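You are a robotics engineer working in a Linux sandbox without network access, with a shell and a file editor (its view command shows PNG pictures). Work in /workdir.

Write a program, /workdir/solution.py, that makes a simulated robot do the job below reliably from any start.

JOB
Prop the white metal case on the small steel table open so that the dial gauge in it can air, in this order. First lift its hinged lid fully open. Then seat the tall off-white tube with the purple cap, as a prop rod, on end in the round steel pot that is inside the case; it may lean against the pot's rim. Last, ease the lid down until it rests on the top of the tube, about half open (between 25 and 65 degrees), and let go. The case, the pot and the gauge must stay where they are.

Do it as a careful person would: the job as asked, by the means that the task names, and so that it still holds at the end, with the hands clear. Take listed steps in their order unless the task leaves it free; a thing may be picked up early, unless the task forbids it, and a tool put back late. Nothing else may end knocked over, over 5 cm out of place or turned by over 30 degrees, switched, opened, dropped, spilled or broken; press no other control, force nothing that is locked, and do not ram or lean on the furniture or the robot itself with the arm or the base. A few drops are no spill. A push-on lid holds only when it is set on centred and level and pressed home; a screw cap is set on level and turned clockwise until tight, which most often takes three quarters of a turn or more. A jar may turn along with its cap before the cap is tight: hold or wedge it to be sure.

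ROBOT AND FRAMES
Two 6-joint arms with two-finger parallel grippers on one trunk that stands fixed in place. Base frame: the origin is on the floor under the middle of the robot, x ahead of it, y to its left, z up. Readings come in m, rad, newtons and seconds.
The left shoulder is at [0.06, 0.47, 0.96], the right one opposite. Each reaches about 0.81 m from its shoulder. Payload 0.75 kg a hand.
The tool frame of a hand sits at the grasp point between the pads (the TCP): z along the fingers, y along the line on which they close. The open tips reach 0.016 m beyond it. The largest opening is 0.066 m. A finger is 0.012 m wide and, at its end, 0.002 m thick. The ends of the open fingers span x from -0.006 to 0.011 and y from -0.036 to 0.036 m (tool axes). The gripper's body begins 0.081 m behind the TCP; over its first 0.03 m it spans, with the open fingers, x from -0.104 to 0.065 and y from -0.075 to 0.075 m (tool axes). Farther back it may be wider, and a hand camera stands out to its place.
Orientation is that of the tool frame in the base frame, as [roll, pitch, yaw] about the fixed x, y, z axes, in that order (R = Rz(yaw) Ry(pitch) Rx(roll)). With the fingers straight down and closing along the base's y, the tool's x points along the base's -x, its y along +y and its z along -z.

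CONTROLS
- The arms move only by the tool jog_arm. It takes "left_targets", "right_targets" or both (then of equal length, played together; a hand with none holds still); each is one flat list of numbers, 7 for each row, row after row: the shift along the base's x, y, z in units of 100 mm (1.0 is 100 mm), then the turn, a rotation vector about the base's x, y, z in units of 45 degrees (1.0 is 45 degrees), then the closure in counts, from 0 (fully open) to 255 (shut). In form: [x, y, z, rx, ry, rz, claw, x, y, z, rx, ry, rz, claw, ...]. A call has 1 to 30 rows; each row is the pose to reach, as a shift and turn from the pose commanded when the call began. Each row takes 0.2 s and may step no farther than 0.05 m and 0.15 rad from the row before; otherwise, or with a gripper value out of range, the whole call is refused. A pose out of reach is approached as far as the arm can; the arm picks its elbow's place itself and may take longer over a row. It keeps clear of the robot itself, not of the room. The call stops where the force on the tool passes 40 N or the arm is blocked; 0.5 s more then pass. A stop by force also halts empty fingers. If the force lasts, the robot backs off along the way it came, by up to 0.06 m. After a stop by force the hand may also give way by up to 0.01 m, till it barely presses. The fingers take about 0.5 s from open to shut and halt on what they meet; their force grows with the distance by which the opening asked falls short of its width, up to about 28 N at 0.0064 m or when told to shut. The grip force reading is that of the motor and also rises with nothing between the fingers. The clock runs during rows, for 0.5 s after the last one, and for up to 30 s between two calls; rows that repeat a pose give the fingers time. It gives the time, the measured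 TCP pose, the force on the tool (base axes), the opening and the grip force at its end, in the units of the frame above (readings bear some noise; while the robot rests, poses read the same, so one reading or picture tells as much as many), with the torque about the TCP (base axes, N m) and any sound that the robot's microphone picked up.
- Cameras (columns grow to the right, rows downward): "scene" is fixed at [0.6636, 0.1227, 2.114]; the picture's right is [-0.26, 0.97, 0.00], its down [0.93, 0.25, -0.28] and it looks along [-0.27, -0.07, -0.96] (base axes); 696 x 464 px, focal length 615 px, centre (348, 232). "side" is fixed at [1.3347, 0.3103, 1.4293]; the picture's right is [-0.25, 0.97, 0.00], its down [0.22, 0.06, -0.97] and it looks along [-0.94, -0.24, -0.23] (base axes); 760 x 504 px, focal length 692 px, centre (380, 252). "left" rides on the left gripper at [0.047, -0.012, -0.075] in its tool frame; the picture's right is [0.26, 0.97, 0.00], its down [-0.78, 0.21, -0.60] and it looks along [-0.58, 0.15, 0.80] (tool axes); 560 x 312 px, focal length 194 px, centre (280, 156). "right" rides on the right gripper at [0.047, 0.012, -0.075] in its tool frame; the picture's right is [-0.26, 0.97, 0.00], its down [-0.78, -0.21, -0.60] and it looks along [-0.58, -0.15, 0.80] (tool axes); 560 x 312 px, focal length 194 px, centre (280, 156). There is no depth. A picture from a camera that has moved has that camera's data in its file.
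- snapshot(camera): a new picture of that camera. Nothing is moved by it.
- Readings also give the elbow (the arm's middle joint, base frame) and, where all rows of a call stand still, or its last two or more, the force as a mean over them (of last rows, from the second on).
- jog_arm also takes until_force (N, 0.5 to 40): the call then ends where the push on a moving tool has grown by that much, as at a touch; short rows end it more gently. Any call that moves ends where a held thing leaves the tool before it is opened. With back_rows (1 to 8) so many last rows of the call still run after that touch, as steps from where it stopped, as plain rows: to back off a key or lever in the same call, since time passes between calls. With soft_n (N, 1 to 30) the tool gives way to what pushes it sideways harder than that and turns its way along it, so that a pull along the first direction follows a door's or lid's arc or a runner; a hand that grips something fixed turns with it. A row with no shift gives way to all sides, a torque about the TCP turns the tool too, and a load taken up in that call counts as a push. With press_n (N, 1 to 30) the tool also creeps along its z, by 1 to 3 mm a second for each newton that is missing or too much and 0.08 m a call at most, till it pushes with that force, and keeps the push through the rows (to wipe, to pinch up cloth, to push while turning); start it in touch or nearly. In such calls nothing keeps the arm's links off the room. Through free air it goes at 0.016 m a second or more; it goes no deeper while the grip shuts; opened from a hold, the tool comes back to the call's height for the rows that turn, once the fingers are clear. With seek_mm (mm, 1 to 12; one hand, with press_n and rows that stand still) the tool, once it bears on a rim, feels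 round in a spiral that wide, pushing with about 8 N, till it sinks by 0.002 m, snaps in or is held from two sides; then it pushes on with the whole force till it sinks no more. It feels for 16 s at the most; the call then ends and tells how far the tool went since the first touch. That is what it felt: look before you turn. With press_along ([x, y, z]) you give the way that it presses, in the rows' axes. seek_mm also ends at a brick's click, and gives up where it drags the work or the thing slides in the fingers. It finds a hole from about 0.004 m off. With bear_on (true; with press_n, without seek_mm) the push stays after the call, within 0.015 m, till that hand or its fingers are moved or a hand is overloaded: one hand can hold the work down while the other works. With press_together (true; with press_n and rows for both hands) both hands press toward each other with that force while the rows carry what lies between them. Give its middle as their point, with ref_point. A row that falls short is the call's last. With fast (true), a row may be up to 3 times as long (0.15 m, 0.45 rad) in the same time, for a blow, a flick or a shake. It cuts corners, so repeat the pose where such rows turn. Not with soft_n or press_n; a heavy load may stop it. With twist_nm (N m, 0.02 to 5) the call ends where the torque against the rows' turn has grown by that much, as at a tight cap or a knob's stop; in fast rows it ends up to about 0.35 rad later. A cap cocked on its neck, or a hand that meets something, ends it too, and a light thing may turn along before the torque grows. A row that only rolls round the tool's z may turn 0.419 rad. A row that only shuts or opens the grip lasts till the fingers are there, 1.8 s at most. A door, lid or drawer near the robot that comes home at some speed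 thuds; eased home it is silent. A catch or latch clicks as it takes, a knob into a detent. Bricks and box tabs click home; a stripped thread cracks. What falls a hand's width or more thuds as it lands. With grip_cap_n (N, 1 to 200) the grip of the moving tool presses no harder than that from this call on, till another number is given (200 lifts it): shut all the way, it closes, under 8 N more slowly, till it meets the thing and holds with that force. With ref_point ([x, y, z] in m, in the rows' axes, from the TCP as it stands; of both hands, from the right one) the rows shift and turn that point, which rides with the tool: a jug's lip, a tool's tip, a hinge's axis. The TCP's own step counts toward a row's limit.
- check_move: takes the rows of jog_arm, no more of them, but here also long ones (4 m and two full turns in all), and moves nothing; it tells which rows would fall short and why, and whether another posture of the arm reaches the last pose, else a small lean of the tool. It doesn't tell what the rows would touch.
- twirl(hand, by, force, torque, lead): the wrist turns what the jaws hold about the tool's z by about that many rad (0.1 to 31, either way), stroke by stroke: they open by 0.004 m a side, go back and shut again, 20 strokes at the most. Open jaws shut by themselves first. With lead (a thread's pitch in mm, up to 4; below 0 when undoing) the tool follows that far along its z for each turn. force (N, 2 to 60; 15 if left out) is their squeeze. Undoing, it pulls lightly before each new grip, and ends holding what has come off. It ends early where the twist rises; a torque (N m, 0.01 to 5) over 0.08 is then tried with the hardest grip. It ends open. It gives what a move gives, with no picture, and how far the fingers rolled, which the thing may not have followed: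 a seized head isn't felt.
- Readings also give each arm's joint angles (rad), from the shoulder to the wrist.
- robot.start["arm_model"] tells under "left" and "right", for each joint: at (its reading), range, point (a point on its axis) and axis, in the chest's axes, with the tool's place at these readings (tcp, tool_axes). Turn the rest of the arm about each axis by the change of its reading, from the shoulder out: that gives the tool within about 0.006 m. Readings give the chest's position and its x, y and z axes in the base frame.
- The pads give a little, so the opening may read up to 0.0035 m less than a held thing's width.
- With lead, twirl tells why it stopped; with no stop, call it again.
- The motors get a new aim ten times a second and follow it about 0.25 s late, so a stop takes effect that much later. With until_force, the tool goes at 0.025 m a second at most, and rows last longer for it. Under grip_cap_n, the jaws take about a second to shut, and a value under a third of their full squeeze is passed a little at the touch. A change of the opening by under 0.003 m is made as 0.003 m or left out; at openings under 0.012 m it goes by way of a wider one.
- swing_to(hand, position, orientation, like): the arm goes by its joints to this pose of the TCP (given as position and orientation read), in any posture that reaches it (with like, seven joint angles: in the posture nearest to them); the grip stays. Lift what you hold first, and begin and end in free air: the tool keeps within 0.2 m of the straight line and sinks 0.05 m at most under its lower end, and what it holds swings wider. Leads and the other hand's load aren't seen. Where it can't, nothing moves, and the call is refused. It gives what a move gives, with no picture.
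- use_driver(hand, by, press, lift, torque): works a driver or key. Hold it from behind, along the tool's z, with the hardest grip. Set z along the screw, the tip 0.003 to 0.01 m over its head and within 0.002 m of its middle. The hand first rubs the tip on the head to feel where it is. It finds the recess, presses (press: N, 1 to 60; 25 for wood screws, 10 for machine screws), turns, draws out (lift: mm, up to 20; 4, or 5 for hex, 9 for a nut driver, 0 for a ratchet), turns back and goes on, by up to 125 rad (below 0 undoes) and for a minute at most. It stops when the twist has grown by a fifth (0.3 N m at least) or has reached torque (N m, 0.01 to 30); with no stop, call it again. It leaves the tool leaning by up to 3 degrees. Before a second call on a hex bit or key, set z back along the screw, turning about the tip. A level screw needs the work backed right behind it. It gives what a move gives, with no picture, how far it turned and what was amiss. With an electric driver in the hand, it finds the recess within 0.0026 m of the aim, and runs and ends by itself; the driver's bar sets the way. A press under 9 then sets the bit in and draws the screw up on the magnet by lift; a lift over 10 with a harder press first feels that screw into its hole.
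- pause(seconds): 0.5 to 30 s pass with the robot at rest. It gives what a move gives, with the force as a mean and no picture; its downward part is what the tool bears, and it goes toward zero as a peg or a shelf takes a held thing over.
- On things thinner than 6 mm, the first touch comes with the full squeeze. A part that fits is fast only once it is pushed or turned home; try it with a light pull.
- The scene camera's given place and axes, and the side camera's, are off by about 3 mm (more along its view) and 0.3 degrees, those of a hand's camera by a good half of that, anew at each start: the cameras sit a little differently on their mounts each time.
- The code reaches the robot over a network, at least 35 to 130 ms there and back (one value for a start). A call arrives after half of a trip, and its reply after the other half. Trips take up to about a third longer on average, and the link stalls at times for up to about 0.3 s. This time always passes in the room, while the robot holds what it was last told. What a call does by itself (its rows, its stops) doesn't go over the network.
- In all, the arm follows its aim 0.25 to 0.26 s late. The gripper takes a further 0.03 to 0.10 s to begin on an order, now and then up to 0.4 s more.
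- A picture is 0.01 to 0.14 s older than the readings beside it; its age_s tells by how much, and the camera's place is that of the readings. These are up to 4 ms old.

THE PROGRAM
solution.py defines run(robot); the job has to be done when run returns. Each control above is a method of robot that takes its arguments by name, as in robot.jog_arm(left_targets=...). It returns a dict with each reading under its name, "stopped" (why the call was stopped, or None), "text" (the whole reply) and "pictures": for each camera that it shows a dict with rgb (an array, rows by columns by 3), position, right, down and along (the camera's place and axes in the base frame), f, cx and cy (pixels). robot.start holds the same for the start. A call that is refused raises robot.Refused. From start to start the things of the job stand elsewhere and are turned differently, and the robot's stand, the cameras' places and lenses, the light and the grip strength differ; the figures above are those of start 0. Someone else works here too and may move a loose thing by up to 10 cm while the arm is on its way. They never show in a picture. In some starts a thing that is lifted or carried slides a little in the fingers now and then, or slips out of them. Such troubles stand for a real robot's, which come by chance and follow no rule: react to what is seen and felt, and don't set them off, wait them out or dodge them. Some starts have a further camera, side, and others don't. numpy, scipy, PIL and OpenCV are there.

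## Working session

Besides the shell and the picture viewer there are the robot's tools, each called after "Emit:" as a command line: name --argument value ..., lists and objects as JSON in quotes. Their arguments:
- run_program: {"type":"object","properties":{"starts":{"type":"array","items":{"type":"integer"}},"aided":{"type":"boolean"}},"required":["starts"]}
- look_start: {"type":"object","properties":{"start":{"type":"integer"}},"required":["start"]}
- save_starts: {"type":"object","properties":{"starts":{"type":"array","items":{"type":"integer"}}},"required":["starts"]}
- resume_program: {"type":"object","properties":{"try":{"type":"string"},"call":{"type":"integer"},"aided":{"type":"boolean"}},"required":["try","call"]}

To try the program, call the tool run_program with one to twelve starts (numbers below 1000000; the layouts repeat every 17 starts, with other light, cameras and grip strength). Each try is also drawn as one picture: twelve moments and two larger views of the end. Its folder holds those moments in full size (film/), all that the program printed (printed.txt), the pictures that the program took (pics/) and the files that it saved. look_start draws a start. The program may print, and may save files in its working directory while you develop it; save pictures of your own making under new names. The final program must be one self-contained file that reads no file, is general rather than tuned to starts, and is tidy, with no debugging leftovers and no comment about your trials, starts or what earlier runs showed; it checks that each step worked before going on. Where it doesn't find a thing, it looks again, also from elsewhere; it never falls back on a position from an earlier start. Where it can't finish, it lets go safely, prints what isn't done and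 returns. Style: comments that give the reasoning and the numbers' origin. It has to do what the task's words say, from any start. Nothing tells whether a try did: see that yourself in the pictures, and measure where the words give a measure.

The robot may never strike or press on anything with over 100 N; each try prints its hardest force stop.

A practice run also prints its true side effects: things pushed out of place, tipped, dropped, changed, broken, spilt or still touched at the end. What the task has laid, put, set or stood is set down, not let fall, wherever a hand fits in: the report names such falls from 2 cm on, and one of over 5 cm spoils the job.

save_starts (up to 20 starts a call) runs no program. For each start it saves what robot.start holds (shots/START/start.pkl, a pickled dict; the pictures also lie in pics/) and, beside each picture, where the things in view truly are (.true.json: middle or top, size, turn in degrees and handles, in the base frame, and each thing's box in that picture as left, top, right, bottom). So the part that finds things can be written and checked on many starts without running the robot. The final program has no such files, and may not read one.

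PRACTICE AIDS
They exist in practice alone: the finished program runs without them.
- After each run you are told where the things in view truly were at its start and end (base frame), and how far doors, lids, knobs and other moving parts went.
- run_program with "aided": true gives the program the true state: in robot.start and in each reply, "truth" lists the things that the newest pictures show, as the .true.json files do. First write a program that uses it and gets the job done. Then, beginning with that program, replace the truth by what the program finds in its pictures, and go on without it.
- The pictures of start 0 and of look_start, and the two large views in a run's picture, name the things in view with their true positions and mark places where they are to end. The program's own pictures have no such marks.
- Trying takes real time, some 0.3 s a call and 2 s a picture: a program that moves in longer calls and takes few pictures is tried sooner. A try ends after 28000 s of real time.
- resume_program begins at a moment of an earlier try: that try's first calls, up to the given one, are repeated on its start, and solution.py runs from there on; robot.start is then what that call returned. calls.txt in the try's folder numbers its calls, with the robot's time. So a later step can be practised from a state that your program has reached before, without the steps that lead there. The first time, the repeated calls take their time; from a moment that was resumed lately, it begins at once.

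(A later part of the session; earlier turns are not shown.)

```bash
cd /workdir && cat src/d_find.py src/e_arm.py
```

```text
# Shares of a model's edges that must be found. True fits reach 0.55 to 0.85, the white tube's a
# little less. In an overexposed picture they reach only 0.25; such a find is just a lead, which a
# hand's camera confirms from close by.
GOOD, FAIR, FAINT = 0.45, 0.35, 0.2


def peaks(merit, places, apart, count):
    """Indices of the best places, no two of them near each other."""
    found = []
    for k in np.argsort(-merit)[:2000]:
        if len(found) < count and np.all(norm(places[found] - places[k], axis=1) > apart):
            found.append(k)
    return found


def grid(*axes):
    return np.stack(np.meshgrid(*axes, indexing="ij"), axis=-1).reshape(-1, len(axes))


# All of the table's height that the arms can work on.
AREA_X, AREA_Y = (0.22, 0.80), (-0.45, 0.52)


def find_case(views, state, lids, slack):
    """Searches the whole area for the case; `slack` is the spread of what else may be off."""
    cell = grid(*[np.arange(-0.05, 0.05, 0.01)] * 2)
    guesses, merit = [], []
    for x, y, yaw, lid in grid(np.arange(AREA_X[0] + 0.08, AREA_X[1], 0.1), np.arange(*AREA_Y, 0.1),
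                               np.arange(-32, 33, 8) * DEG, lids):
        middle = with_lid(state, lid)
        middle[CASE], middle[YAW] = (x, y, TABLE_HEIGHT), yaw
        outlines = [Outline(view, middle, ("body", "lid"), spread(case=0.01), False) for view in views]
        merit.append(sum(o.support(cell / 0.01, 0) / (o.weight.sum() + 300) for o in outlines))
        guesses.append(middle + np.pad(cell, ((0, 0), (0, STATE_SIZE - 2))))
    guesses = np.vstack(guesses)
    sigma = np.maximum(spread(case=0.01, height=0.003, yaw=3), slack)
    return max((Fit(views, guesses[k], ("body", "lid"), sigma, tube_known=False)
                for k in peaks(np.concatenate(merit), guesses[:, :2], 0.025, 6)), key=lambda fit: fit.score)


CAP_SPOTS = np.vstack([ring(0.016, 0.001, 12), ring(CAP_RADIUS, -CAP_HEIGHT / 2, 24)])[:, :3]
NECK_SPOTS = ring(TUBE_RADIUS, -0.03, 24)[:, :3]


def cap_colour(views, state):
    """How purple the cap is, less how purple the bare neck is: the label is purple, too."""
    def purple(spots):
        points, shares = to_base(state, "tube", spots), [np.zeros(1)]
        for view in views:
            uv = view.pixels(state, points)
            seen = ~hidden(state, points, view.camera(state)[1]) & (view.read(view.free, uv) > 0)
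            shares.append(view.read(view.purple, uv[seen]))
        return np.concatenate(shares).mean()

    return purple(CAP_SPOTS) - purple(NECK_SPOTS)


def best_tube(views, state, guesses, sigma):
    """The best fit from several guesses of the tube's top and axis, judged by outline and colour."""
    fits = [Fit(views, with_tube(state, top, axis), ("tube",), sigma) for top, axis in guesses]
    for fit in fits:
        fit.score *= np.clip(2 * cap_colour(views, fit.state), 0, 1)
    return max(fits, key=lambda fit: fit.score)


def tube_in_pot(views, state, axes):
    """The best fit of a tube whose foot is on the pot's floor, from guesses of its axis.
    The case's wall hides the foot, and one camera can't tell how far off the rest is without it."""
    feet = [to_base(state, "pot", (POT_FLOOR + TUBE_RADIUS * norm(axis[:2])) * Z) for axis in axes]
    return best_tube(views, state, [(foot + TUBE_LENGTH * axis, axis) for foot, axis in zip(feet, axes)],
                     spread(tube=(0.004, 0.004, 0.0015), tube_turn=(3, 3, 0), lever=TUBE_LENGTH * Z))


def purple_spots(views, state, height, count):
    """The places at this height over the table where the views show the most purple."""
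    tops = grid(np.arange(*AREA_X, 0.006), np.arange(*AREA_Y, 0.006), [state[CASE][2] + height])
    merit = sum(view.read(view.maps[1], view.pixels(state, tops[:, None] + CAP_SPOTS), BINS).mean(axis=1)
                for view in views)
    return tops[peaks(merit, tops, 0.02, count)]


def fallen_tube(views, state):
    """The best fit of a tube that lies on the table, or has its foot there and leans on something."""
    shifts, guesses, merit = grid(*[np.arange(-0.018, 0.019, 0.006)] * 2, [0.0]), [], []
    for tilt, count in ((90, 24), (65, 6), (45, 6), (30, 6), (15, 6)):
        axes = [turn(Z * heading * DEG) @ turn(Y * tilt * DEG) @ Z for heading in range(0, 360, 12)]
        height = TUBE_LENGTH * axes[0][2] + TUBE_RADIUS * axes[0][0]
        for top, axis in itertools.product(purple_spots(views, state, height, count), axes):
            at = with_tube(state, top, axis)
            outlines = [Outline(view, at, ("tube",), spread(tube=1.0), True) for view in views]
            edges = sum(o.support(shifts, 0) for o in outlines) / (sum(o.weight.sum() for o in outlines) + 300)
            at[TUBE] += shifts[np.argmax(edges)]
            guesses.append((at[TUBE], axis))
            merit.append(edges.max() + 0.3 * cap_colour(views, at))
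    ends = np.array([(*top, *(top - TUBE_LENGTH * axis)) for top, axis in guesses])
    return best_tube(views, state, [guesses[k] for k in peaks(np.array(merit), ends, 0.04, 10)],
                     spread(tube=(0.008, 0.008, 0.005), tube_turn=4))


def find_tube(views, state, pot_found):
    """Searches the whole area for the tube: standing on the table, in the pot, or else fallen."""
    standing = [(top, Z) for top in purple_spots(views, state, TUBE_LENGTH, 8)]
    fits = [best_tube(views, state, standing, spread(tube=(0.01, 0.01, 0.003)))]
    if pot_found:
        axes = [Z] + [turn(Z * a) @ turn(X * 10 * DEG) @ Z for a in np.arange(6) * np.pi / 3]
        fits.append(tube_in_pot(views, state, axes))
    if max(fit.score for fit in fits) < GOOD:
        fits += [fit for fit in [fallen_tube(views, state)] if tube_fallen(fit.state)]
    return max(fits, key=lambda fit: fit.score)


def find_pot(views, state):
    """Searches the floor of the open case for the pot."""
    fits = []
    for x in np.linspace(-0.09, 0.09, 5):
        guess = state.copy()
        guess[POT] = x, 0.0
        fits.append(Fit(views, guess, ("pot",), spread(pot=0.02)))
    fits = [fit for fit in fits if np.all(np.abs(fit.state[POT]) < BODY[1, :2] - POT_MOUTH + 0.003)] or fits
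    return max(fits, key=lambda fit: fit.score)


# ------------------------------------------------------------------------------------------------
# The arms
# ------------------------------------------------------------------------------------------------
class Failed(Exception):
    """A step did not work."""


class Stopped(Failed):
    """A move ended early."""


FULL_GAP = 0.066
SHOULDER, ELBOW, WRIST = 1, 3, 5  # of the seven joint readings; the third is always 0
# How far a joint's command must lead it to move it backward and forward (rad), as measured in
# free air: friction leaves a dead band between the two. Each arm refines these as it goes.
LEADS = np.array([[-2, -35, 0, -13, 0, -5, -3], [2, -3, 0, -1, 4, 3, 3]]) / 1000
# Beyond this span from shoulder to wrist the joints' friction alone reads as a 40 N push.
LONGEST_SPAN = 0.565


def hand_balls(gap):
    """The hand as balls in the tool frame."""
    balls = [(0, 0, -0.14, 0.04), (0, 0, -0.2, 0.04), (0.05, 0, -0.085, 0.018), (-0.075, 0, -0.115, 0.028)]
    for k in (1, -1):
        balls += [(x, k * (gap / 2 + 0.001), 0.014, 0.002) for x in (-0.004, 0.009)]
        balls += [(x, k * (gap / 2 + 0.008), -0.02, 0.009) for x in (-0.008, 0.01)]
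        balls += [(x, k * (gap / 2 + 0.019), -0.057, 0.019) for x in (-0.015, 0.012)]
        balls += [(x, k * y, -0.092, 0.011) for x in (-0.025, 0.015) for y in (0.03, 0.065)]
        balls += [(-0.094, k * 0.015, -0.1, 0.01)]
    return np.array(balls)


class Arm:
    """Moves one arm along paths of joint angles. Poses given to it are true poses of the hand."""

    def __init__(self, robot, side):
        self.robot, self.side = robot, side
        model = robot.start["arm_model"][side]
        chest = np.array(robot.start["chest position"])
        shoulder, elbow, wrist = np.array(model["point"])[[SHOULDER, ELBOW, WRIST]] + chest
        self.shoulder, self.limits = shoulder, np.array(model["range"])
        self.upper, self.fore = norm(elbow - shoulder), norm(wrist - elbow)
        self.hand = norm(np.array(model["tcp"]) + chest - wrist)
        rise, fore_rise = (np.arctan2(v[2], v[0]) for v in (elbow - shoulder, wrist - elbow))
        self.upper_zero, self.elbow_zero = model["at"][SHOULDER] + rise, model["at"][ELBOW] - rise + fore_rise
        self.sense = np.sign(model["axis"][0][2])
        self.take_readings(robot.start)
        self.sent = self.p, self.R
        self.aim, self.turned_at = self.q.copy(), self.q.copy()
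        self.forward_way, self.leads = np.zeros(7, bool), LEADS.copy()
        self.closure = 0
        self.sag = np.zeros(7)  # how far the joints give under what the hand carries
        self.error = np.zeros(6)  # shift and turn from the hand as read to the true hand

    def take_readings(self, reply):
        self.p = np.array(reply[self.side + "_position"])
        self.R = Rotation.from_euler("xyz", reply[self.side + "_orientation"]).as_matrix()
        self.q = np.array(reply[self.side + "_joint angles"])
        self.gap = reply[self.side + "_finger_gap"]

    def true_pose(self, p=None, R=None):
        p, R = (self.p, self.R) if p is None else (p, R)
        return p + self.error[:3], turn(self.error[3:]) @ R

    def forward(self, q):
        """TCP, tool axes, elbow and wrist at these joint angles."""
        heading, rise = turn(Z * self.sense * q[0]), self.upper_zero - q[SHOULDER]
        elbow = self.shoulder + heading @ turn(-Y * rise) @ X * self.upper
        R = heading @ turn(Y * (q[ELBOW] - self.elbow_zero - rise))
        wrist = elbow + R[:, 0] * self.fore
        R = R @ turn(X * self.sense * q[4]) @ turn(Y * q[WRIST]) @ turn(X * self.sense * q[6]) @ turn(Y * np.pi / 2)
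        return wrist + self.hand * R[:, 2], R, elbow, wrist

    def inverse(self, p, R):
        """Joint angles for a true pose, with the elbow up and the wrist bent as at rest; or None."""
        p, R = p - self.error[:3], turn(-self.error[3:]) @ R
        v = p - self.hand * R[:, 2] - self.shoulder
        span, a, b = norm(v), self.upper, self.fore
        if not abs(a - b) < span < a + b:
            return None
        heading, slope = np.arctan2(v[1], v[0]), np.arctan2(v[2], norm(v[:2]))
        rise = slope + np.arccos((a * a + span * span - b * b) / (2 * a * span))
        fore_rise = slope - np.arccos((b * b + span * span - a * a) / (2 * b * span))
        M = turn(Y * fore_rise) @ turn(-Z * heading) @ R @ turn(-Y * np.pi / 2)
        q = np.array([self.sense * heading, self.upper_zero - rise, 0.0, rise - fore_rise + self.elbow_zero,
                      self.sense * np.arctan2(M[1, 0], -M[2, 0]), np.arccos(np.clip(M[0, 0], -1, 1)),
                      self.sense * np.arctan2(M[0, 1], M[0, 2])])
        return q if np.all((q >= self.limits[:, 0]) & (q <= self.limits[:, 1])) else None

    def balls(self, q, gap, load=NO_BALLS):
        """The hand, its load and the forearm at these joint angles as balls in the base frame."""
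        p, R, elbow, wrist = self.forward(q)
        p, R = self.true_pose(p, R)
        hand = np.vstack([hand_balls(gap), load])
        hand[:, :3] = hand[:, :3] @ R.T + p
        return np.vstack([hand, np.c_[np.linspace(wrist, elbow, 6)[1:], np.full(5, 0.035)]])

    def span(self, q):
        return norm(self.forward(q)[3] - self.shoulder)

    def awkwardness(self, q):
        """0 for an easy posture; 1 at the longest span, a nearly straight wrist or a joint's end."""
        to_end = np.delete(np.minimum(q - self.limits[:, 0], self.limits[:, 1] - q), 2).min()
        excess = [(self.span(q) - LONGEST_SPAN) / 0.02 + 1, (0.55 - q[WRIST]) / 0.2, (0.25 - to_end) / 0.15]
        return np.sum(np.maximum(excess, 0) ** 3)

    def _send(self, poses):
        for first in range(0, len(poses), 30):
            rows, (p0, R0) = [], self.sent
            for p, R in poses[first:first + 30]:
                rows += [*(p - p0) / 0.1, *turn_vector(R @ R0.T) / (45 * DEG), self.closure]
            reply = self.robot.jog_arm(**{self.side + "_targets": [float(v) for v in rows]})
            self.take_readings(reply)
            self.sent = p, R
            if reply["stopped"] or "out of reach" in reply["text"]:
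                # The command was reset; where the arm settles tells where it now lies.
                self.take_readings(self.robot.pause(seconds=0.5))
                self.sent = self.forward(self.q + self.sag + self.leads.mean(axis=0))[:2]
                self.aim, self.turned_at = self.q.copy(), self.q.copy()
                raise Stopped(f"the {self.side} arm was stopped ({reply['stopped'] or 'out of reach'})")

    def follow(self, path, free=True):
        """Goes through these joint angles. A move in free air also refines the joints' leads."""
        poses, since = [], self.turned_at.copy()
        for q in path:
            moved = np.abs(q - self.turned_at) > 0.002
            way = np.where(moved, q > self.turned_at, self.forward_way)
            since = np.where(way != self.forward_way, self.turned_at, since)
            self.forward_way, self.turned_at = way, np.where(moved, q, self.turned_at)
            p, R = self.forward(q + self.sag + np.where(way, self.leads[1], self.leads[0]))[:2]
            p0, R0 = poses[-1] if poses else self.sent
            w = turn_vector(R @ R0.T)
            n = int(max(norm(p - p0) / 0.045, norm(w) / 0.14)) + 1  # within a row's limits
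            poses += [(p0 + (p - p0) * k / n, turn(w * k / n) @ R0) for k in range(1, n + 1)]
        self._send(poses)
        self.aim = path[-1]
        if free:
            miss = np.clip(self.aim - self.q, -0.02, 0.02) * (np.abs(self.aim - since) > 0.01)
            self.leads += miss * np.where([~self.forward_way, self.forward_way], 0.8, 0.4)

    def through(self, poses, free=True):
        path = [self.inverse(p, R) for p, R in poses]
        if any(q is None for q in path) or np.abs(np.diff([self.aim] + path, axis=0)).max() > 1.0:
            raise Failed(f"the {self.side} arm can't reach that way")
        self.follow(path, free)

    def aimed_pose(self):
        return self.true_pose(*self.forward(self.aim)[:2])

    def straight(self, p, R, step=0.015, free=True):
        p0, R0 = self.aimed_pose()
        w = turn_vector(R @ R0.T)
        n = int(max(norm(p - p0), 0.25 * norm(w)) / step) + 1
        self.through([(p0 + (p - p0) * k / n, turn(w * k / n) @ R0) for k in range(1, n + 1)], free)

    def set_gap(self, gap, rows=3):
        """Opens or shuts the fingers; a gap of 0 grips."""
        self.closure = round(255 * (1 - gap / FULL_GAP))
        self._send([self.sent] * rows)
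```

```bash
cd /workdir && cat src/f_plan.py
```

```text
# ------------------------------------------------------------------------------------------------
# Choosing poses
# ------------------------------------------------------------------------------------------------
SIDE_ROOM = 0.68  # the hands stay about as far to the side as the robot's own stand goes
BAR_GAP = 0.036  # wide enough for the aim's error, and the lower finger still clears the lid
BAR_DEPTH = 0.003  # the bar lies this far behind the TCP, well inside the pads
BAR_STANDOFF, TUBE_STANDOFF = 0.08, 0.085  # from where a hand first looks at what it will grip
TUBE_LIFT = 0.075
HEADINGS = np.arange(-180, 180, 10) * DEG
CARRY_BOX = np.array([[-0.056, 0.07, 0.083], [0.056, 0.105, 0.095]])
BAR_BOX = np.array([[-0.06, 0.12, 0.0], [0.06, 0.131, 0.044]])


def box_distance(points, box):
    outside = np.maximum(box[0] - points, points - box[1])
    return norm(np.maximum(outside, 0), axis=1) + np.minimum(outside.max(axis=1), 0)


def clearance(state, balls, spare=(), others=None):
    """The least room between the balls and the things; `spare` names what the hand is to work at."""
    p = balls[:, :3]
    in_case, in_lid = to_part(state, "body", p), to_part(state, "lid", p)
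    # Small things lie about on the table, so only the fingers ever go lower than those.
    lowest = np.where(balls[:, 3] < 0.01, -0.015, 0.03) if "table" in spare else 0.045
    room = [box_distance(in_case, BODY), box_distance(in_case, CARRY_BOX), box_distance(in_lid, SLAB),
            in_case[:, 2] - lowest, SIDE_ROOM - np.abs(p[:, 1])]
    if "bar" not in spare:
        room.append(box_distance(in_lid, BAR_BOX))
    if "tube" not in spare:
        in_tube = to_part(state, "tube", p)
        flat = np.c_[norm(in_tube[:, :2], axis=1), in_tube[:, 2]]
        room.append(box_distance(flat, np.array([[-1, -TUBE_LENGTH], [CAP_RADIUS, 0]])) - 0.008)
    if others is not None:
        room.append(np.min(norm(p[:, None] - others[:, :3], axis=2) - others[:, 3], axis=1))
    return np.min(np.min(room, axis=0) - balls[:, 3])


TOO_MUCH_TROUBLE = 12  # a span 25 mm over the longest, or the hand's balls 6 mm deep in something


def trouble(arm, state, pose, gap, spare=(), others=None, room=0.02):
    """What speaks against a pose: about 1 where posture or room get tight, infinite out of reach."""
    q = arm.inverse(*pose)
    if q is None:
        return np.inf
    lack = max(0.0, 1 - clearance(state, arm.balls(q, gap), spare, others) / room)
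    return arm.awkwardness(q) + (1.7 * lack) ** 3


def best_of(choices, troubles):
    """The choice whose worst trouble plus its dislike (the first value yielded) is least."""
    best, least = None, np.inf
    for choice in choices:
        values = troubles(*choice)
        dislike = total = next(values)
        for value in values:
            total = max(total, dislike + value)
            if total >= least:
                break
        if total < least:
            best, least = choice, total
    return best, least


def backed(pose, distance, up=0.0):
    p, R = pose
    return p - distance * R[:, 2] + up * Z, R


class BarGrip:
    """A hand's hold on the bar while the lid goes from `first` to `last`.

    The hand stands `along` the bar, leans along it, and is rolled about it from square to the lid.
    It turns with the lid but for `slip`, which the bar turns in the pads to spare the wrist. That
    is done by 70 degrees: later on the pads' friction on the bar would drag the light case."""

    def __init__(self, first, last, along, roll, lean, slip):
        self.first, self.last, self.along, self.roll, self.lean, self.slip = first, last, along, roll, lean, slip

    def pose(self, state):
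        share = np.clip((state[LID] - self.first) / (min(self.last, 70 * DEG) - self.first), 0, 1)
        rolled = turn(X * (self.roll - share * self.slip))
        y, z = rolled @ Y, rolled @ turn(-Y * self.lean) @ -Z
        R = frame(state, "lid")[0] @ np.c_[np.cross(y, z), y, z]
        return to_base(state, "lid", BAR + self.along * X) + BAR_DEPTH * R[:, 2], R

    def arc(self, state, tcp, first, last, step):
        """Poses from one angle to another, on the arc through where the hand is in this state."""
        offset, poses = tcp - self.pose(state)[0], []
        for angle in np.linspace(first, last, int(abs(last - first) / step) + 2)[1:]:
            at = with_lid(state, angle)
            p, R = self.pose(at)
            # Over the top of the arc the hand bears down a little (6 mm is about 2.5 N):
            # were it to pull up instead, the case would lift and slide.
            down = np.interp(angle, [35 * DEG, 60 * DEG], [0, 0.006])
            poses.append((p + offset - down * (frame(at, "lid")[0] @ unit(BAR)), R))
        return poses


def choose_bar_grip(arm, state, first, last, alongs, taker=None):
    """The best BarGrip between two angles of the lid (None if there is none), and its trouble.
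    `taker` is the arm, as balls, beside which the hand opens at the last angle."""
    def troubles(along, roll, lean, slip):
        yield 0.3 * (roll / (50 * DEG)) ** 2 + 0.3 * (lean / (20 * DEG) - 1) ** 2 + 0.3 * (slip / (30 * DEG)) ** 2
        grip = BarGrip(first, last, along, roll, lean, slip)
        yield trouble(arm, state, grip.pose(state), BAR_GAP, ("bar",), room=0.012)
        yield trouble(arm, state, backed(grip.pose(state), BAR_STANDOFF), BAR_GAP, ("bar",))
        for angle in np.linspace(last, first, 6):
            at = with_lid(state, angle)
            yield trouble(arm, at, grip.pose(at), 0.01, ("bar",), room=0.012)
        if taker is not None:
            at = with_lid(state, last)
            yield trouble(arm, at, grip.pose(at), BAR_GAP, ("bar",), taker, room=0.012)

    choices = grid(alongs, np.arange(-70, 71, 5) * DEG, np.arange(0, 46, 5) * DEG, np.arange(0, 51, 10) * DEG)
    choice, cost = best_of(choices, troubles)
    return None if choice is None else BarGrip(first, last, *choice), cost


def choose_lid_grips(left, right, state):
    """The right hand's grip, and before it the left's if that has to lift the bar within its reach.

    The right hand works the lid from the hinge's side, which leaves the opening to the left one."""
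    near_end, far_end = [-0.033], [0.02, 0.03]  # of the bar's straight part, less half a finger
    grip, cost = choose_bar_grip(right, state, min(state[LID], 35 * DEG), LID_STOP, near_end)
    lift = None
    if cost > 3 and state[LID] < 5 * DEG:
        for angle in np.array([15, 20, 25, 30, 35]) * DEG:
            at = with_lid(state, angle)
            take, take_cost = choose_bar_grip(right, at, angle, LID_STOP, near_end)
            if take_cost < cost:
                taker = right.balls(right.inverse(*take.pose(at)), BAR_GAP)
                give, give_cost = choose_bar_grip(left, state, 0.0, angle, far_end, taker)
                if give_cost < cost:
                    lift, grip, cost = give, take, max(give_cost, take_cost)
    if grip is None:
        raise Failed("the lid's bar is out of reach")
    return lift, grip


def level_axes(heading, pitch):
    """Tool axes for fingers that close level and point `pitch` below level, the camera on top."""
    return turn(Z * heading) @ turn(Y * pitch) @ np.c_[Z, -Y, X]


def choose_look_pose(arm, state, spot, bearing, distance, rise):
    """An easy pose that points at a spot from about this bearing, distance and rise over it."""
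    def pose(d_bearing, d_distance, d_rise):
        R = level_axes(bearing + d_bearing, np.arctan2(rise + d_rise, distance + d_distance + 0.055))
        return spot + (rise + d_rise) * Z - (distance + d_distance) * (turn(Z * (bearing + d_bearing)) @ X), R

    def troubles(*change):
        yield np.sum((np.array(change) / (30 * DEG, 0.06, 0.05)) ** 2)
        for lid in (state[LID], 30 * DEG):
            yield trouble(arm, with_lid(state, lid), pose(*change), FULL_GAP, room=0.05)

    change, _ = best_of(grid(np.arange(-45, 46, 15) * DEG, [-0.06, -0.03, 0, 0.03], [-0.03, 0, 0.03]), troubles)
    if change is None:
        raise Failed("there is no pose from which to look")
    return pose(*change)


def tube_pose(state, heading, pitch, below, roll=0.0):
    """The hand on the tube, `below` its cap, with the tube's axis just behind the TCP."""
    R = frame(state, "tube")[0] @ level_axes(heading, pitch) @ turn(Z * roll)
    return to_base(state, "tube", -below * Z) + 0.004 * R[:, 2], R


def hold_of(state, pose):
    """The tube's foot and axis in the tool axes of a hand in this pose."""
    p, R = pose
    return (to_base(state, "tube", -TUBE_LENGTH * Z) - p) @ R, tube_axis(state) @ R


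def carry_pose(foot, held, heading, tilt):
    """The hand that has the tube's foot there; `held` is the foot and the tube's axis in tool axes.
    A tilt swings the foot forward, which brings the wrist back toward the shoulder."""
    foot_in_tool, axis = held
    forward = unit(Z - axis * axis[2])
    R = turn(Z * heading) @ turn(-Y * tilt) @ np.array([forward, np.cross(axis, forward), axis])
    return foot - R @ foot_in_tool, R


# Heights of the foot over the table on its way into the pot, and how far it may be tilted there:
# over the case's wall, just over the pot's rim, half-way down, and standing.
WAY_IN = ((BODY[1, 2] + 0.035, 30 * DEG), (POT_RIM + 0.02, 18 * DEG), (0.058, 10 * DEG), (POT_FLOOR, 4 * DEG))


def choose_way_in(arm, state, held):
    """One heading and a tilt for each height of WAY_IN, and the trouble with them."""
    def tilt_at(heading, height, most):
        def troubles(tilt):
            yield 0.3 * (tilt / most) ** 2
            pose = carry_pose(to_base(state, "pot", height * Z), held, heading, tilt)
            yield trouble(arm, state, pose, FULL_GAP, ("tube",))
        return best_of(np.linspace(0, most, 5)[:, None], troubles)

    def troubles(heading):
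        yield 0.3 * ((heading - state[YAW] + 85 * DEG) / (25 * DEG)) ** 2
        for height, most in WAY_IN[::-1]:
            yield tilt_at(heading, height, most)[1]

    choice, cost = best_of(state[YAW] + np.arange(-120, -29, 7.5)[:, None] * DEG, troubles)
    if choice is None:
        return None, None, cost
    return choice[0], [tilt_at(choice[0], *stage)[0][0] for stage in WAY_IN], cost


def pick_troubles(arm, state, pose, spare=("tube",)):
    p, R = pose
    for pose in ((p, R), backed((p, R), TUBE_STANDOFF), (p + TUBE_LIFT * Z, R)):
        yield trouble(arm, state, pose, FULL_GAP, spare)


def choose_way_down(arm, state, held, spot):
    """The heading with which to stand the tube on a spot of the table, and the trouble with it."""
    def troubles(heading):
        pose = carry_pose(spot, held, heading, 0.0)
        q = arm.inverse(*pose)
        yield np.inf if q is None else 0.1 * norm(q - arm.aim)
        yield from pick_troubles(arm, state, pose)

    choice, cost = best_of(HEADINGS[:, None], troubles)
    return None if choice is None else choice[0], cost


def choose_tube_grip(arm, state, spot):
    """The arguments of tube_pose that suit both the tube's place and its goal, and their trouble.

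    A standing tube is taken under its cap, for the pot. A fallen one is taken from above at its
    middle, where it won't swing in the fingers, to be stood on the spot first."""
    fallen, at_goal = tube_fallen(state), {}
    liked = -Z if fallen else turn(Z * -75 * DEG) @ X

    def troubles(heading, *hold):
        pitch, below, roll = hold
        pose = tube_pose(state, heading, *hold)
        yield 1.2 * (1 - liked @ turn(state[TUBE_TURN]) @ turn(Z * heading) @ X) \
            + 0.3 * (pitch / (15 * DEG) - 1.3) ** 2 + 10 * abs(below - 0.06) + roll / 10
        yield from pick_troubles(arm, state, pose, ("tube", "table") if fallen else ("tube",))
        if hold not in at_goal:
            held = hold_of(state, pose)
            at_goal[hold] = (choose_way_down(arm, state, held, spot) if fallen else choose_way_in(arm, state, held))[-1]
        yield at_goal[hold]

    belows, rolls = ([TUBE_LENGTH / 2], [0.0, np.pi]) if fallen else ([0.05, 0.06], [0.0])
    return best_of(grid(HEADINGS, np.arange(0, 46, 5) * DEG, belows, rolls), troubles)


def travel(arm, state, pose, others, load, slower):
    """Takes the hand to a pose by its joints, on a bent way where things are on the straight one."""
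    goal, spare = arm.inverse(*pose), ("tube",) if len(load) else ()
    if goal is None:
        raise Failed(f"the {arm.side} arm can't reach its next pose")

    def room(q):
        return clearance(state, arm.balls(q, arm.gap, load), spare, others)

    def curve(bend, t):
        return arm.aim + np.outer(t, goal - arm.aim) + np.outer(4 * t * (1 - t), bend)

    # Near its ends a way can't have more room than they have.
    wanted = np.interp(np.arange(1, 20), [0, 5, 15, 20], np.minimum([room(arm.aim), 1, 1, room(goal)], 0.04))

    def troubles(*bend):
        yield norm(bend)
        for q, least in zip(curve(bend, np.arange(1, 20) / 20), wanted):
            yield arm.awkwardness(q) + (max(0.0, least - room(q)) / 0.015) ** 2

    bends = np.random.default_rng(0).normal(size=(400, 7)) * [0.2, 0.2, 0, 0.25, 0.3, 0.3, 0.3]
    bend, _ = best_of(bends * np.linspace(0, 1, len(bends))[:, None] ** 0.7, troubles)
    # Rows of 0.08 rad on average, half of that with a load, with a soft start and end.
    rows = int(np.max(np.abs(goal - arm.aim) + 2 * np.abs(bend)) / (0.04 if len(load) else 0.08) * slower) + 2
    arm.follow(list(curve(bend, np.sin(np.arange(1, rows + 1) / rows * np.pi / 2) ** 2)))


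def withdraw(arm, state, least=0.0):
    """Draws an open hand back along its fingers, as far as gives it the most room."""
    poses = [backed(arm.true_pose(), distance, up) for distance in least + np.arange(0, 0.081, 0.02)
             for up in (0.0, 0.1 * distance)]
    arm.straight(*min(poses, key=lambda pose: trouble(arm, state, pose, arm.gap, room=0.06)), step=0.01)
```

```bash
cd /workdir && head -c 29000 src/g_job.py
```

```text
# ------------------------------------------------------------------------------------------------
# The job
# ------------------------------------------------------------------------------------------------
BAR_IN_GRIP = (0.004, 0.014)  # gaps that the fingers read on the bar and on the tube
TUBE_IN_GRIP = (0.042, 0.058)
FULLY_OPEN = LID_STOP - 3 * DEG  # the lid's angle is seen to about 1.5 degrees
PROPPED = (25 * DEG, 65 * DEG)
EASE = 2.2 * DEG  # a step onto the tube: 5 mm at the bar, which the soft arm turns into 2 N at most
# The lid pushes the tube's top away from the hinge; a foot on that side of the pot keeps it steep.
FOOT_SHIFT = 0.004
# Spots in the area that the left hand looks at when a thing is missing, and from which bearing.
LOOKOUTS = ((0.48, 0.14, -45 * DEG), (0.40, 0.22, -85 * DEG), (0.52, 0.30, -15 * DEG), (0.48, -0.06, -60 * DEG))
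ATTEMPTS = 8


class Job:
    def __init__(self, robot):
        self.robot = robot
        self.left, self.right = Arm(robot, "left"), Arm(robot, "right")
        self.fixed_cameras = [c for c in ("scene", "side") if c in robot.start["pictures"]]
        self.lookouts = itertools.cycle(LOOKOUTS)
        self.state = np.zeros(STATE_SIZE)
        self.state[CASE] = self.state[TUBE] = 9.0, 0.0, TABLE_HEIGHT  # far off until they are found
        self.grips = {}  # the BarGrip of each arm that holds the lid
        self.held = None  # while the left hand has the tube: its foot and axis in tool axes
        self.spot = None  # where on the table it stood last
        self.lid_moved = self.lid_opened = self.pot_found = False

    def other(self, arm):
        return self.left if arm is self.right else self.right

    def go(self, arm, pose):
        other, load = self.other(arm), NO_BALLS
        if arm is self.left and self.held is not None:
            foot, axis = self.held
            load = np.array([(*(foot + axis * up), 0.032) for up in np.linspace(0.022, TUBE_LENGTH - 0.022, 7)])
        for slower in (1, 2, 3, 4):
            try:
                return travel(arm, self.state, pose, other.balls(other.q, other.gap), load, slower)
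            except Stopped:
                # Only in a stretched arm does friction read as a push; then it goes on more slowly.
                if arm.span(arm.q) < LONGEST_SPAN - 0.04:
                    raise
        raise Failed(f"the {arm.side} arm doesn't move freely")

    # -- Looking ---------------------------------------------------------------------------------

    def view(self, camera):
        carrier = {"left": self.left, "right": self.right}.get(camera)
        balls = np.vstack([arm.balls(arm.q, arm.gap) for arm in (self.left, self.right) if arm is not carrier])
        return View(self.robot.snapshot(camera=camera)["pictures"][camera], carrier, balls)

    def guess(self, arm):
        return np.concatenate([self.state[:HAND.start], arm.error])

    def believe(self, arm, state):
        self.state, arm.error = state, state[HAND.start:].copy()

    def case_parts(self):
        return ("body", "lid", "pot") if self.pot_found else ("body", "lid")

    def refine(self, arm, view, parts=None, wider=1.0, **free):
        """Adopts the best fit near the state, if that is a good one; tells whether it is."""
        fit = Fit([view], self.guess(arm), parts or self.case_parts(), wider * spread(**free))
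        good = fit.score > GOOD and fit.match.get("tube", 1) > FAIR
        if good:
            self.believe(arm, fit.state)
        return good

    def look(self, arm, parts=None, **free):
        """Takes a picture with a hand, in which the parts have to be found."""
        view = self.view(arm.side)
        if not any(self.refine(arm, view, parts, wider, **free) for wider in (1.0, 2.5)):
            raise Failed(f"the {arm.side} hand doesn't see things where they were")
        return view

    def survey(self, from_lookout):
        """Finds the case and the tube anew, and leaves the left hand at its post."""
        views, slack = [], spread()
        if from_lookout:
            x, y, bearing = next(self.lookouts)
            self.go(self.left, choose_look_pose(self.left, self.state, np.array([x, y, TABLE_HEIGHT + 0.12]),
                                                bearing, 0.2, 0.25))
            views, slack = [self.view("left")], spread(hand=0.008, hand_turn=3)
        views += [self.view(camera) for camera in self.fixed_cameras]
        lids = [0.0]
        if self.lid_moved:
            lids = [self.state[LID]] if self.grips else [0.0, np.mean(PROPPED), LID_STOP]
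            slack += spread(lid=6)
        case = find_case(views, self.guess(self.left), lids, slack)
        if case.score < FAINT:
            raise Failed("the case is not to be seen")
        self.believe(self.left, case.state)
        tube = find_tube(views, self.state, self.pot_found)
        if tube.score < FAINT:
            raise Failed("the tube is not to be seen")
        self.state = tube.state
        if self.spot is None:
            self.note_spot()
        self.take_post()

    def take_post(self):
        """Puts the left hand where it sees the case's inside and the lid from its end."""
        spot = self.state[CASE] + 0.24 * Z
        self.go(self.left, choose_look_pose(self.left, self.state, spot, self.state[YAW] - 55 * DEG, 0.23, 0.11))
        self.look(self.left, hand=0.008, hand_turn=3, lid=4 if self.lid_moved else 0)

    def watch(self):
        """The left hand rests at its post, so whatever changed in its picture is the lid or the case."""
        return self.look(self.left, case=0.005, yaw=1.5, lid=5)

    def watch_tube(self, view):
        axis = unit(self.state[TUBE] - to_base(self.state, "pot", POT_FLOOR * Z))
        fit = tube_in_pot([view], self.guess(self.left), [axis])
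        self.state = fit.state
        if fit.score < FAIR or not self.tube_seated():
            raise Failed("the tube is not to be seen standing in the pot")

    # -- The lid ---------------------------------------------------------------------------------

    def reach_for_bar(self, arm, grip):
        arm.set_gap(BAR_GAP, rows=1)
        self.go(arm, backed(grip.pose(with_lid(self.state, max(self.state[LID], grip.first))), BAR_STANDOFF))
        self.look(arm, hand=0.008, hand_turn=3)

    def grasp_bar(self, arm, grip):
        arm.straight(*backed(grip.pose(self.state), 0.035))
        # From so near, the other hand may hide too much; then the look from farther off stands.
        self.refine(arm, self.view(arm.side), hand=0.003, hand_turn=1)
        arm.straight(*grip.pose(self.state), step=0.008)
        arm.set_gap(0, rows=4)
        self.grips[arm], self.lid_moved = grip, True
        self.check_bar(arm)

    def check_bar(self, arm):
        if not BAR_IN_GRIP[0] < arm.gap < BAR_IN_GRIP[1]:
            del self.grips[arm]
            raise Failed(f"the bar is not in the {arm.side} hand")

    def bearing(self, pose):
        """The angle about the hinge at which a hand in this pose has the bar."""
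        _, y, z = to_part(self.state, "body", backed(pose, BAR_DEPTH)[0]) - HINGE
        return np.arctan2(z, y)

    def move_lid(self, arm, poses):
        before = self.bearing(arm.true_pose())
        try:
            arm.through(poses, free=False)
        finally:
            self.state[LID] += self.bearing(arm.true_pose()) - before
            self.check_bar(arm)

    def aimed_angle(self, arm):
        return self.state[LID] + self.bearing(arm.aimed_pose()) - self.bearing(arm.true_pose())

    def swing_lid(self, arm, angle, step=2.5 * DEG):
        """Friction in a stretched arm can read as a push and stop it: then it goes on more slowly."""
        for slower in (1, 2, 4):
            poses = self.grips[arm].arc(self.state, arm.true_pose()[0], self.aimed_angle(arm), angle, step / slower)
            with contextlib.suppress(Stopped):
                return self.move_lid(arm, poses)
        raise Failed("the lid doesn't move freely")

    def release_bar(self, arm):
        arm.set_gap(BAR_GAP)
        del self.grips[arm]
        withdraw(arm, self.state, least=0.04)

    def take_lid(self):
        left, right = self.left, self.right
        lift, grip = choose_lid_grips(left, right, self.state)
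        self.reach_for_bar(right, grip)
        if lift:
            self.reach_for_bar(left, lift)
            self.grasp_bar(left, lift)
            self.swing_lid(left, lift.last, step=1.25 * DEG)
            self.refine(right, self.view("right"), lid=2, case=0.001)
        self.grasp_bar(right, grip)
        if lift:
            self.release_bar(left)
            self.take_post()

    def open_lid(self):
        """Opens in stages, each from what the left hand saw; slowly at first, where the arm is stretched."""
        for angle, step in np.array([(35, 1.25), (65, 2.5), (88, 2.5)]) * DEG:
            if self.state[LID] < angle - 8 * DEG:
                self.swing_lid(self.right, angle, step)
                self.watch()
        for _ in range(3):
            if self.state[LID] < FULLY_OPEN:
                self.swing_lid(self.right, LID_STOP, step=1.5 * DEG)
                self.watch()
        if self.state[LID] < FULLY_OPEN:
            raise Failed("the lid doesn't open fully")
        self.lid_opened = True

    def touch_angle(self):
        """The lid's angle at which its underside meets the tube's cap."""
        cap = to_base(self.state, "tube", ring(CAP_TOP, 0.0)[:, :3])
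        _, y, z = (to_part(self.state, "body", cap) - HINGE).T
        return np.max(np.arctan2(z, y) + np.arcsin(np.minimum(-SLAB[0, 2] / np.hypot(y, z), 1)))

    def tube_leans_on_rim(self):
        axis = tube_axis(self.state) @ frame(self.state, "pot")[0]
        at_rim = self.foot() + axis * (POT_RIM - POT_FLOOR) / axis[2]
        return at_rim[1] > 0 and norm(at_rim[:2]) + TUBE_RADIUS > POT_MOUTH - 0.003

    def lower_lid(self):
        """The lid first tips the tube against the rim. It rests once it no longer follows the hand."""
        right = self.right
        for angle in (80 * DEG, self.touch_angle() + 4 * DEG):
            if self.state[LID] > angle + 3 * DEG:
                self.swing_lid(right, angle)
                self.watch()
        # All steps lie on one arc, or their small errors would add up and drag the case.
        start, tcp, aim, stalls = self.state.copy(), right.true_pose()[0], self.aimed_angle(right), 0
        while stalls < (1 if self.tube_leans_on_rim() else 2):
            before, aim = self.state[LID], aim - EASE
            if aim < PROPPED[0]:
                raise Failed("the tube doesn't bear the lid")
            self.move_lid(right, self.grips[right].arc(start, tcp, aim + EASE, aim, EASE / 4))
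            self.watch_tube(self.watch())
            stalls = stalls + 1 if before - self.state[LID] < 0.55 * EASE else 0
        if self.state[LID] > self.touch_angle() + 4 * DEG:
            raise Failed("the lid stopped short of the tube")
        self.release_bar(right)
        self.robot.pause(seconds=3)
        self.watch_tube(self.watch())

    # -- The tube --------------------------------------------------------------------------------

    def foot(self):
        """The middle of the tube's lower end, in the pot's frame."""
        return to_part(self.state, "pot", to_base(self.state, "tube", -TUBE_LENGTH * Z))

    def tube_seated(self):
        foot = self.foot()
        return self.pot_found and self.held is None and norm(foot[:2]) < 0.022 and foot[2] < POT_FLOOR + 0.018

    def locate_pot(self):
        """From its post the hand sees only the far rim; the scene camera may see the floor, too.
        If that isn't enough, the hand looks in from above."""
        for from_above in (False, True):
            views = [] if from_above else [self.view("scene")]
            if from_above:
                spot = self.state[CASE] + 0.15 * Z
                self.go(self.left, choose_look_pose(self.left, self.state, spot, self.state[YAW] - 70 * DEG, 0.1, 0.18))
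            views.append(self.view("left"))
            slack = spread(case=0.003, height=0.002, yaw=0.5, lid=2, hand=0.005, hand_turn=1.5)
            pot = find_pot(views, Fit(views, self.guess(self.left), ("body", "lid"), slack).state)
            if pot.score > GOOD:
                self.state[POT], self.pot_found = pot.state[POT], True
                return
        raise Failed("the pot is not to be seen")

    def locate_tube(self):
        """It may have been moved meanwhile. If the arm hides it now, the look before the grasp tells."""
        views = [self.view(camera) for camera in self.fixed_cameras + ["left"]]
        tube = find_tube(views, self.guess(self.left), self.pot_found)
        if tube.score > GOOD:
            self.state = tube.state

    def grasp_tube(self):
        left, fallen = self.left, tube_fallen(self.state)
        grip, cost = choose_tube_grip(left, self.state, self.spot)
        if cost > TOO_MUCH_TROUBLE:
            raise Failed("the tube is out of reach")
        left.set_gap(FULL_GAP, rows=1)
        self.go(left, backed(tube_pose(self.state, *grip), TUBE_STANDOFF, up=0.02))
        for standoff, slack in ((0.05, 1.0), (0.0, 0.4)):
            self.look(left, self.case_parts() + ("tube",), hand=0.004 * slack, hand_turn=1.5 * slack,
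                      tube=(0.008 * slack, 0.008 * slack, 0.001 + 0.002 * fallen), tube_turn=3 * slack * fallen)
            left.straight(*backed(tube_pose(self.state, *grip), standoff), step=0.01)
        left.set_gap(0, rows=4)
        if not fallen:
            self.note_spot()
        self.held = hold_of(self.state, self.left.true_pose())
        self.check_tube()

    def pick_tube(self):
        """Unless it then hangs well under its cap, the tube is stood on the table and taken anew."""
        for _ in range(3):
            if self.held is None:
                self.grasp_tube()
                self.lift_tube(TUBE_LIFT)
            if self.measure_hold() and 0.03 < TUBE_LENGTH + np.dot(*self.held) < 0.085:
                return
            self.put_tube_back()
        raise Failed("the tube keeps sliding in the fingers")

    def note_spot(self):
        self.spot = np.append(to_base(self.state, "tube", -TUBE_LENGTH / 2 * Z)[:2], self.state[CASE][2])

    def check_tube(self):
        if not TUBE_IN_GRIP[0] < self.left.gap < TUBE_IN_GRIP[1]:
            self.held, self.left.sag = None, np.zeros(7)
            self.state = with_tube(self.state, self.spot + TUBE_LENGTH * Z, Z)  # till it is seen again
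            raise Failed("the tube is not in the left hand")

    def move_tube_with_hand(self):
        p, R = self.left.true_pose()
        foot, axis = p + R @ self.held[0], R @ self.held[1]
        self.state = with_tube(self.state, foot + TUBE_LENGTH * axis, axis)

    def measure_hold(self):
        """Measures anew how the tube lies in the hand, for it may slide or swing there, and where
        the hand is. Tells whether that could be seen."""
        self.check_tube()
        self.move_tube_with_hand()
        view, (p, R), axis = self.view("left"), self.left.true_pose(), tube_axis(self.state)
        for swings in ([0], [-36, -24, -12, 12, 24, 36]):
            guesses = [(p + swung @ (self.state[TUBE] - slide * axis - p), swung @ axis)
                       for swung in [turn(R[:, 1] * swing * DEG) for swing in swings]
                       for slide in np.arange(0, 0.061, 0.015)]
            fit = best_tube([view], self.guess(self.left), guesses, spread(tube=0.005, tube_turn=3))
            if fit.score > FAIR:
                self.state = fit.state
                self.held = hold_of(self.state, self.left.true_pose())
                self.refine(self.left, view, hand=0.003, hand_turn=1.0)
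                self.move_tube_with_hand()
                return True
        return False

    def look_holding(self):
        if not self.measure_hold():
            raise Failed("it can't be seen how the tube lies in the hand")

    def lift_tube(self, by):
        """Lifts the tube straight up, and notes how the arm sags under it."""
        left = self.left
        p, R = left.true_pose()
        left.straight(p + by * Z, R, free=False)
        left.sag += np.clip(left.aim - left.q, -0.05, 0.05)

    def clear_tube_of_case(self):
        self.move_tube_with_hand()
        foot = to_part(self.state, "body", to_base(self.state, "tube", -TUBE_LENGTH * Z))
        if box_distance(foot[None], BODY)[0] < 0.02:
            self.lift_tube(WAY_IN[0][0] - foot[2])
            self.measure_hold()

    def carry(self, height, heading, tilt, **how):
        """Brings the tube's foot to a height over the pot; gives how far from there it got."""
        aim = np.array([0.0, FOOT_SHIFT, height])
        self.left.straight(*carry_pose(to_base(self.state, "pot", aim), self.held, heading, tilt), **how)
        self.look_holding()
        return self.foot() - aim

    def seat_tube(self):
        self.clear_tube_of_case()
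        heading, tilts, _ = choose_way_in(self.left, self.state, self.held)
        if heading is None:
            raise Failed("the pot is out of reach")
        over_wall, over_rim, inside, standing = [(height, heading, tilt) for (height, _), tilt in zip(WAY_IN, tilts)]
        self.go(self.left, carry_pose(to_base(self.state, "pot", over_wall[0] * Z), self.held, *over_wall[1:]))
        self.look_holding()
        # The mouth leaves 18 mm round the tube, and the camera may be 5 mm off.
        if not any(norm(self.carry(*over_rim)[:2]) < 0.004 + 0.001 * k for k in range(5)):
            raise Failed("the tube's foot doesn't get over the pot")
        if self.carry(*inside, step=0.006, free=False)[2] > 0.016:
            raise Failed("the tube's foot caught on the pot")
        # Aiming under the floor makes the floor take the weight off the soft arm.
        for under in (0.008, 0.014, 0.02):
            self.carry(POT_FLOOR - under, *standing[1:], step=0.004, free=False)
            if self.foot()[2] < POT_FLOOR + 0.006:
                break
        else:
            raise Failed("the tube doesn't go down to the pot's floor")
        self.state[TUBE] += (POT_FLOOR - self.foot()[2]) * Z
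        self.release_tube()
        self.take_post()
        self.watch_tube(self.watch())

    def release_tube(self):
        left = self.left
        pose = left.true_pose()
        left.sag, self.held = np.zeros(7), None
        left.through([pose], free=False)
        left.set_gap(FULL_GAP, rows=4)
        withdraw(left, self.state, least=0.06)

    # -- The whole -------------------------------------------------------------------------------

    def propped(self):
        angle = self.state[LID]
        return (self.lid_opened and self.tube_seated() and not self.grips and PROPPED[0] < angle < PROPPED[1]
                and abs(angle - self.touch_angle()) < 6 * DEG)

    def work(self, again):
        """Does what is still to do, from whatever state an earlier attempt has left."""
        if again:
            self.tidy_hands()
        if self.held is None:
            self.survey(from_lookout=again)
            if self.propped():
                return
        if self.right not in self.grips:
            if self.held is not None:
                self.put_tube_back()
                self.take_post()
            self.take_lid()
        if not self.tube_seated():
            if self.held is None:
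                self.open_lid()
                self.locate_pot()
                self.locate_tube()
            self.pick_tube()
            self.seat_tube()
        self.lower_lid()
        if not self.propped():
            raise Failed("the lid doesn't rest on the tube about half open")

    def tidy_hands(self):
        """After a failure: the left hand gives up the lid, and empty hands open and draw back."""
        if self.left in self.grips:
            self.put_lid_down(self.left)
        if self.held is not None:
            with contextlib.suppress(Failed):
                self.check_tube()
        for arm in (self.left, self.right):
            if arm not in self.grips and not (arm is self.left and self.held is not None):
                arm.set_gap(FULL_GAP if arm is self.left else BAR_GAP)
                withdraw(arm, self.state)

    def put_tube_back(self):
        """Stands the tube where it stood before."""
        self.clear_tube_of_case()
        heading, _ = choose_way_down(self.left, self.state, self.held, self.spot)
        if heading is None:
            raise Failed("there is no way to set the tube down")
        self.go(self.left, carry_pose(self.spot + 0.05 * Z, self.held, heading, 0.0))
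        self.measure_hold()
        self.left.straight(*carry_pose(self.spot - 0.01 * Z, self.held, heading, 0.0), step=0.005, free=False)
        self.state = with_tube(self.state, self.spot + TUBE_LENGTH * Z, Z)
        self.release_tube()

    def put_lid_down(self, arm):
        """Lets go of the lid where it can't fall: wide open, on the tube, shut, or in the other hand."""
        if self.state[LID] < 90 * DEG and self.other(arm) not in self.grips:
            if self.tube_seated():
                self.swing_lid(arm, LID_STOP - 2 * DEG)
            else:
                self.swing_lid(arm, -1 * DEG, step=1.25 * DEG)
        self.release_bar(arm)

    def give_up(self):
        steps = [self.put_tube_back] * (self.held is not None)
        steps += [functools.partial(self.put_lid_down, arm) for arm in self.grips] + [self.tidy_hands]
        for step in steps:
            with contextlib.suppress(Failed, self.robot.Refused):
                step()
        to_do = ["the lid doesn't rest on the tube"]
        to_do += ["the tube doesn't stand in the pot"] * (not self.tube_seated())
        to_do += ["the lid was not opened fully"] * (not self.lid_opened)
        print("Not done: " + "; ".join(to_do[::-1]) + ".")


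def run(robot):
    job = Job(robot)
    for attempt in range(ATTEMPTS):
        try:
            job.work(again=attempt > 0)
            print(f"Done: the lid rests on the tube at {job.state[LID] / DEG:.0f} degrees.")
            return
        except (Failed, robot.Refused) as trouble_met:
            print(f"Attempt {attempt + 1} ended: {trouble_met}.")
    job.give_up()
```

```bash
cd /workdir && tail -c +29001 src/g_job.py; cat dev/sab.py dev/sab.sh
```

```text
# ======== practice only: the wrapper itself drops the tube or spoils a belief, to exercise the recovery ========
_fired = []
def _drop(job):
    _fired.append(1); print('TEST DROP at', _i(job.left.p)); job.left.set_gap(FULL_GAP, rows=4); job.left.set_gap(0, rows=4)
_mode = [None]
_ji3 = Job.__init__
def _ji4(self, robot):
    _mode[0] = MODES[int(abs(robot.start['pictures']['scene']['position'][0]) * 1e4) % len(MODES)]; print('TEST MODE', _mode[0])
    _ji3(self, robot)
    if 'noside' in _mode[0]: self.fixed_cameras = ['scene']
Job.__init__ = _ji4
_follow = Arm.follow
def _follow2(self, path, free=True):
    job = _JOB[0]; who = _who(); m = _mode[0].split()[0]
    share = {('lift', 'lift_tube'): 0.6, ('early', 'seat_tube'): 0.35, ('mid', 'seat_tube'): 0.55, ('late', 'seat_tube'): 0.9}.get((m, who))
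    if share and not _fired and self is job.left:
        k = int(len(path) * share); _follow(self, path[:k], False); _drop(job); path = path[k:]
    _follow(self, path, free)
Arm.follow = _follow2
_lt = Job.locate_tube
def _lt2(self):
    _lt(self)
    if _mode[0].startswith('tube') and not _fired: _fired.append(1); self.state[TUBE] += [0.05, 0.07, 0]
Job.locate_tube = _lt2
_tl = Job.take_lid
def _tl2(self):
    if _mode[0].startswith('case') and not _fired: _fired.append(1); self.state[CASE] += [-0.05, -0.06, 0]
    _tl(self)
Job.take_lid = _tl2

_lift = Job.lift_tube
def _lift2(self, by):
    m = _mode[0].split()
    if m[0] == 'topple' and not _fired:
        p, R = self.left.true_pose(); w = turn(Z * float(m[1]) * DEG) @ Y * 24 * DEG
        self.left.straight(p + 0.035 * Z, turn(w) @ R, free=False); _drop(self)
    _lift(self, by)
Job.lift_tube = _lift2
cd /workdir; sh dev/build.sh; echo "MODES = $1" >> solution.py; cat dev/sab.py >> solution.py
```

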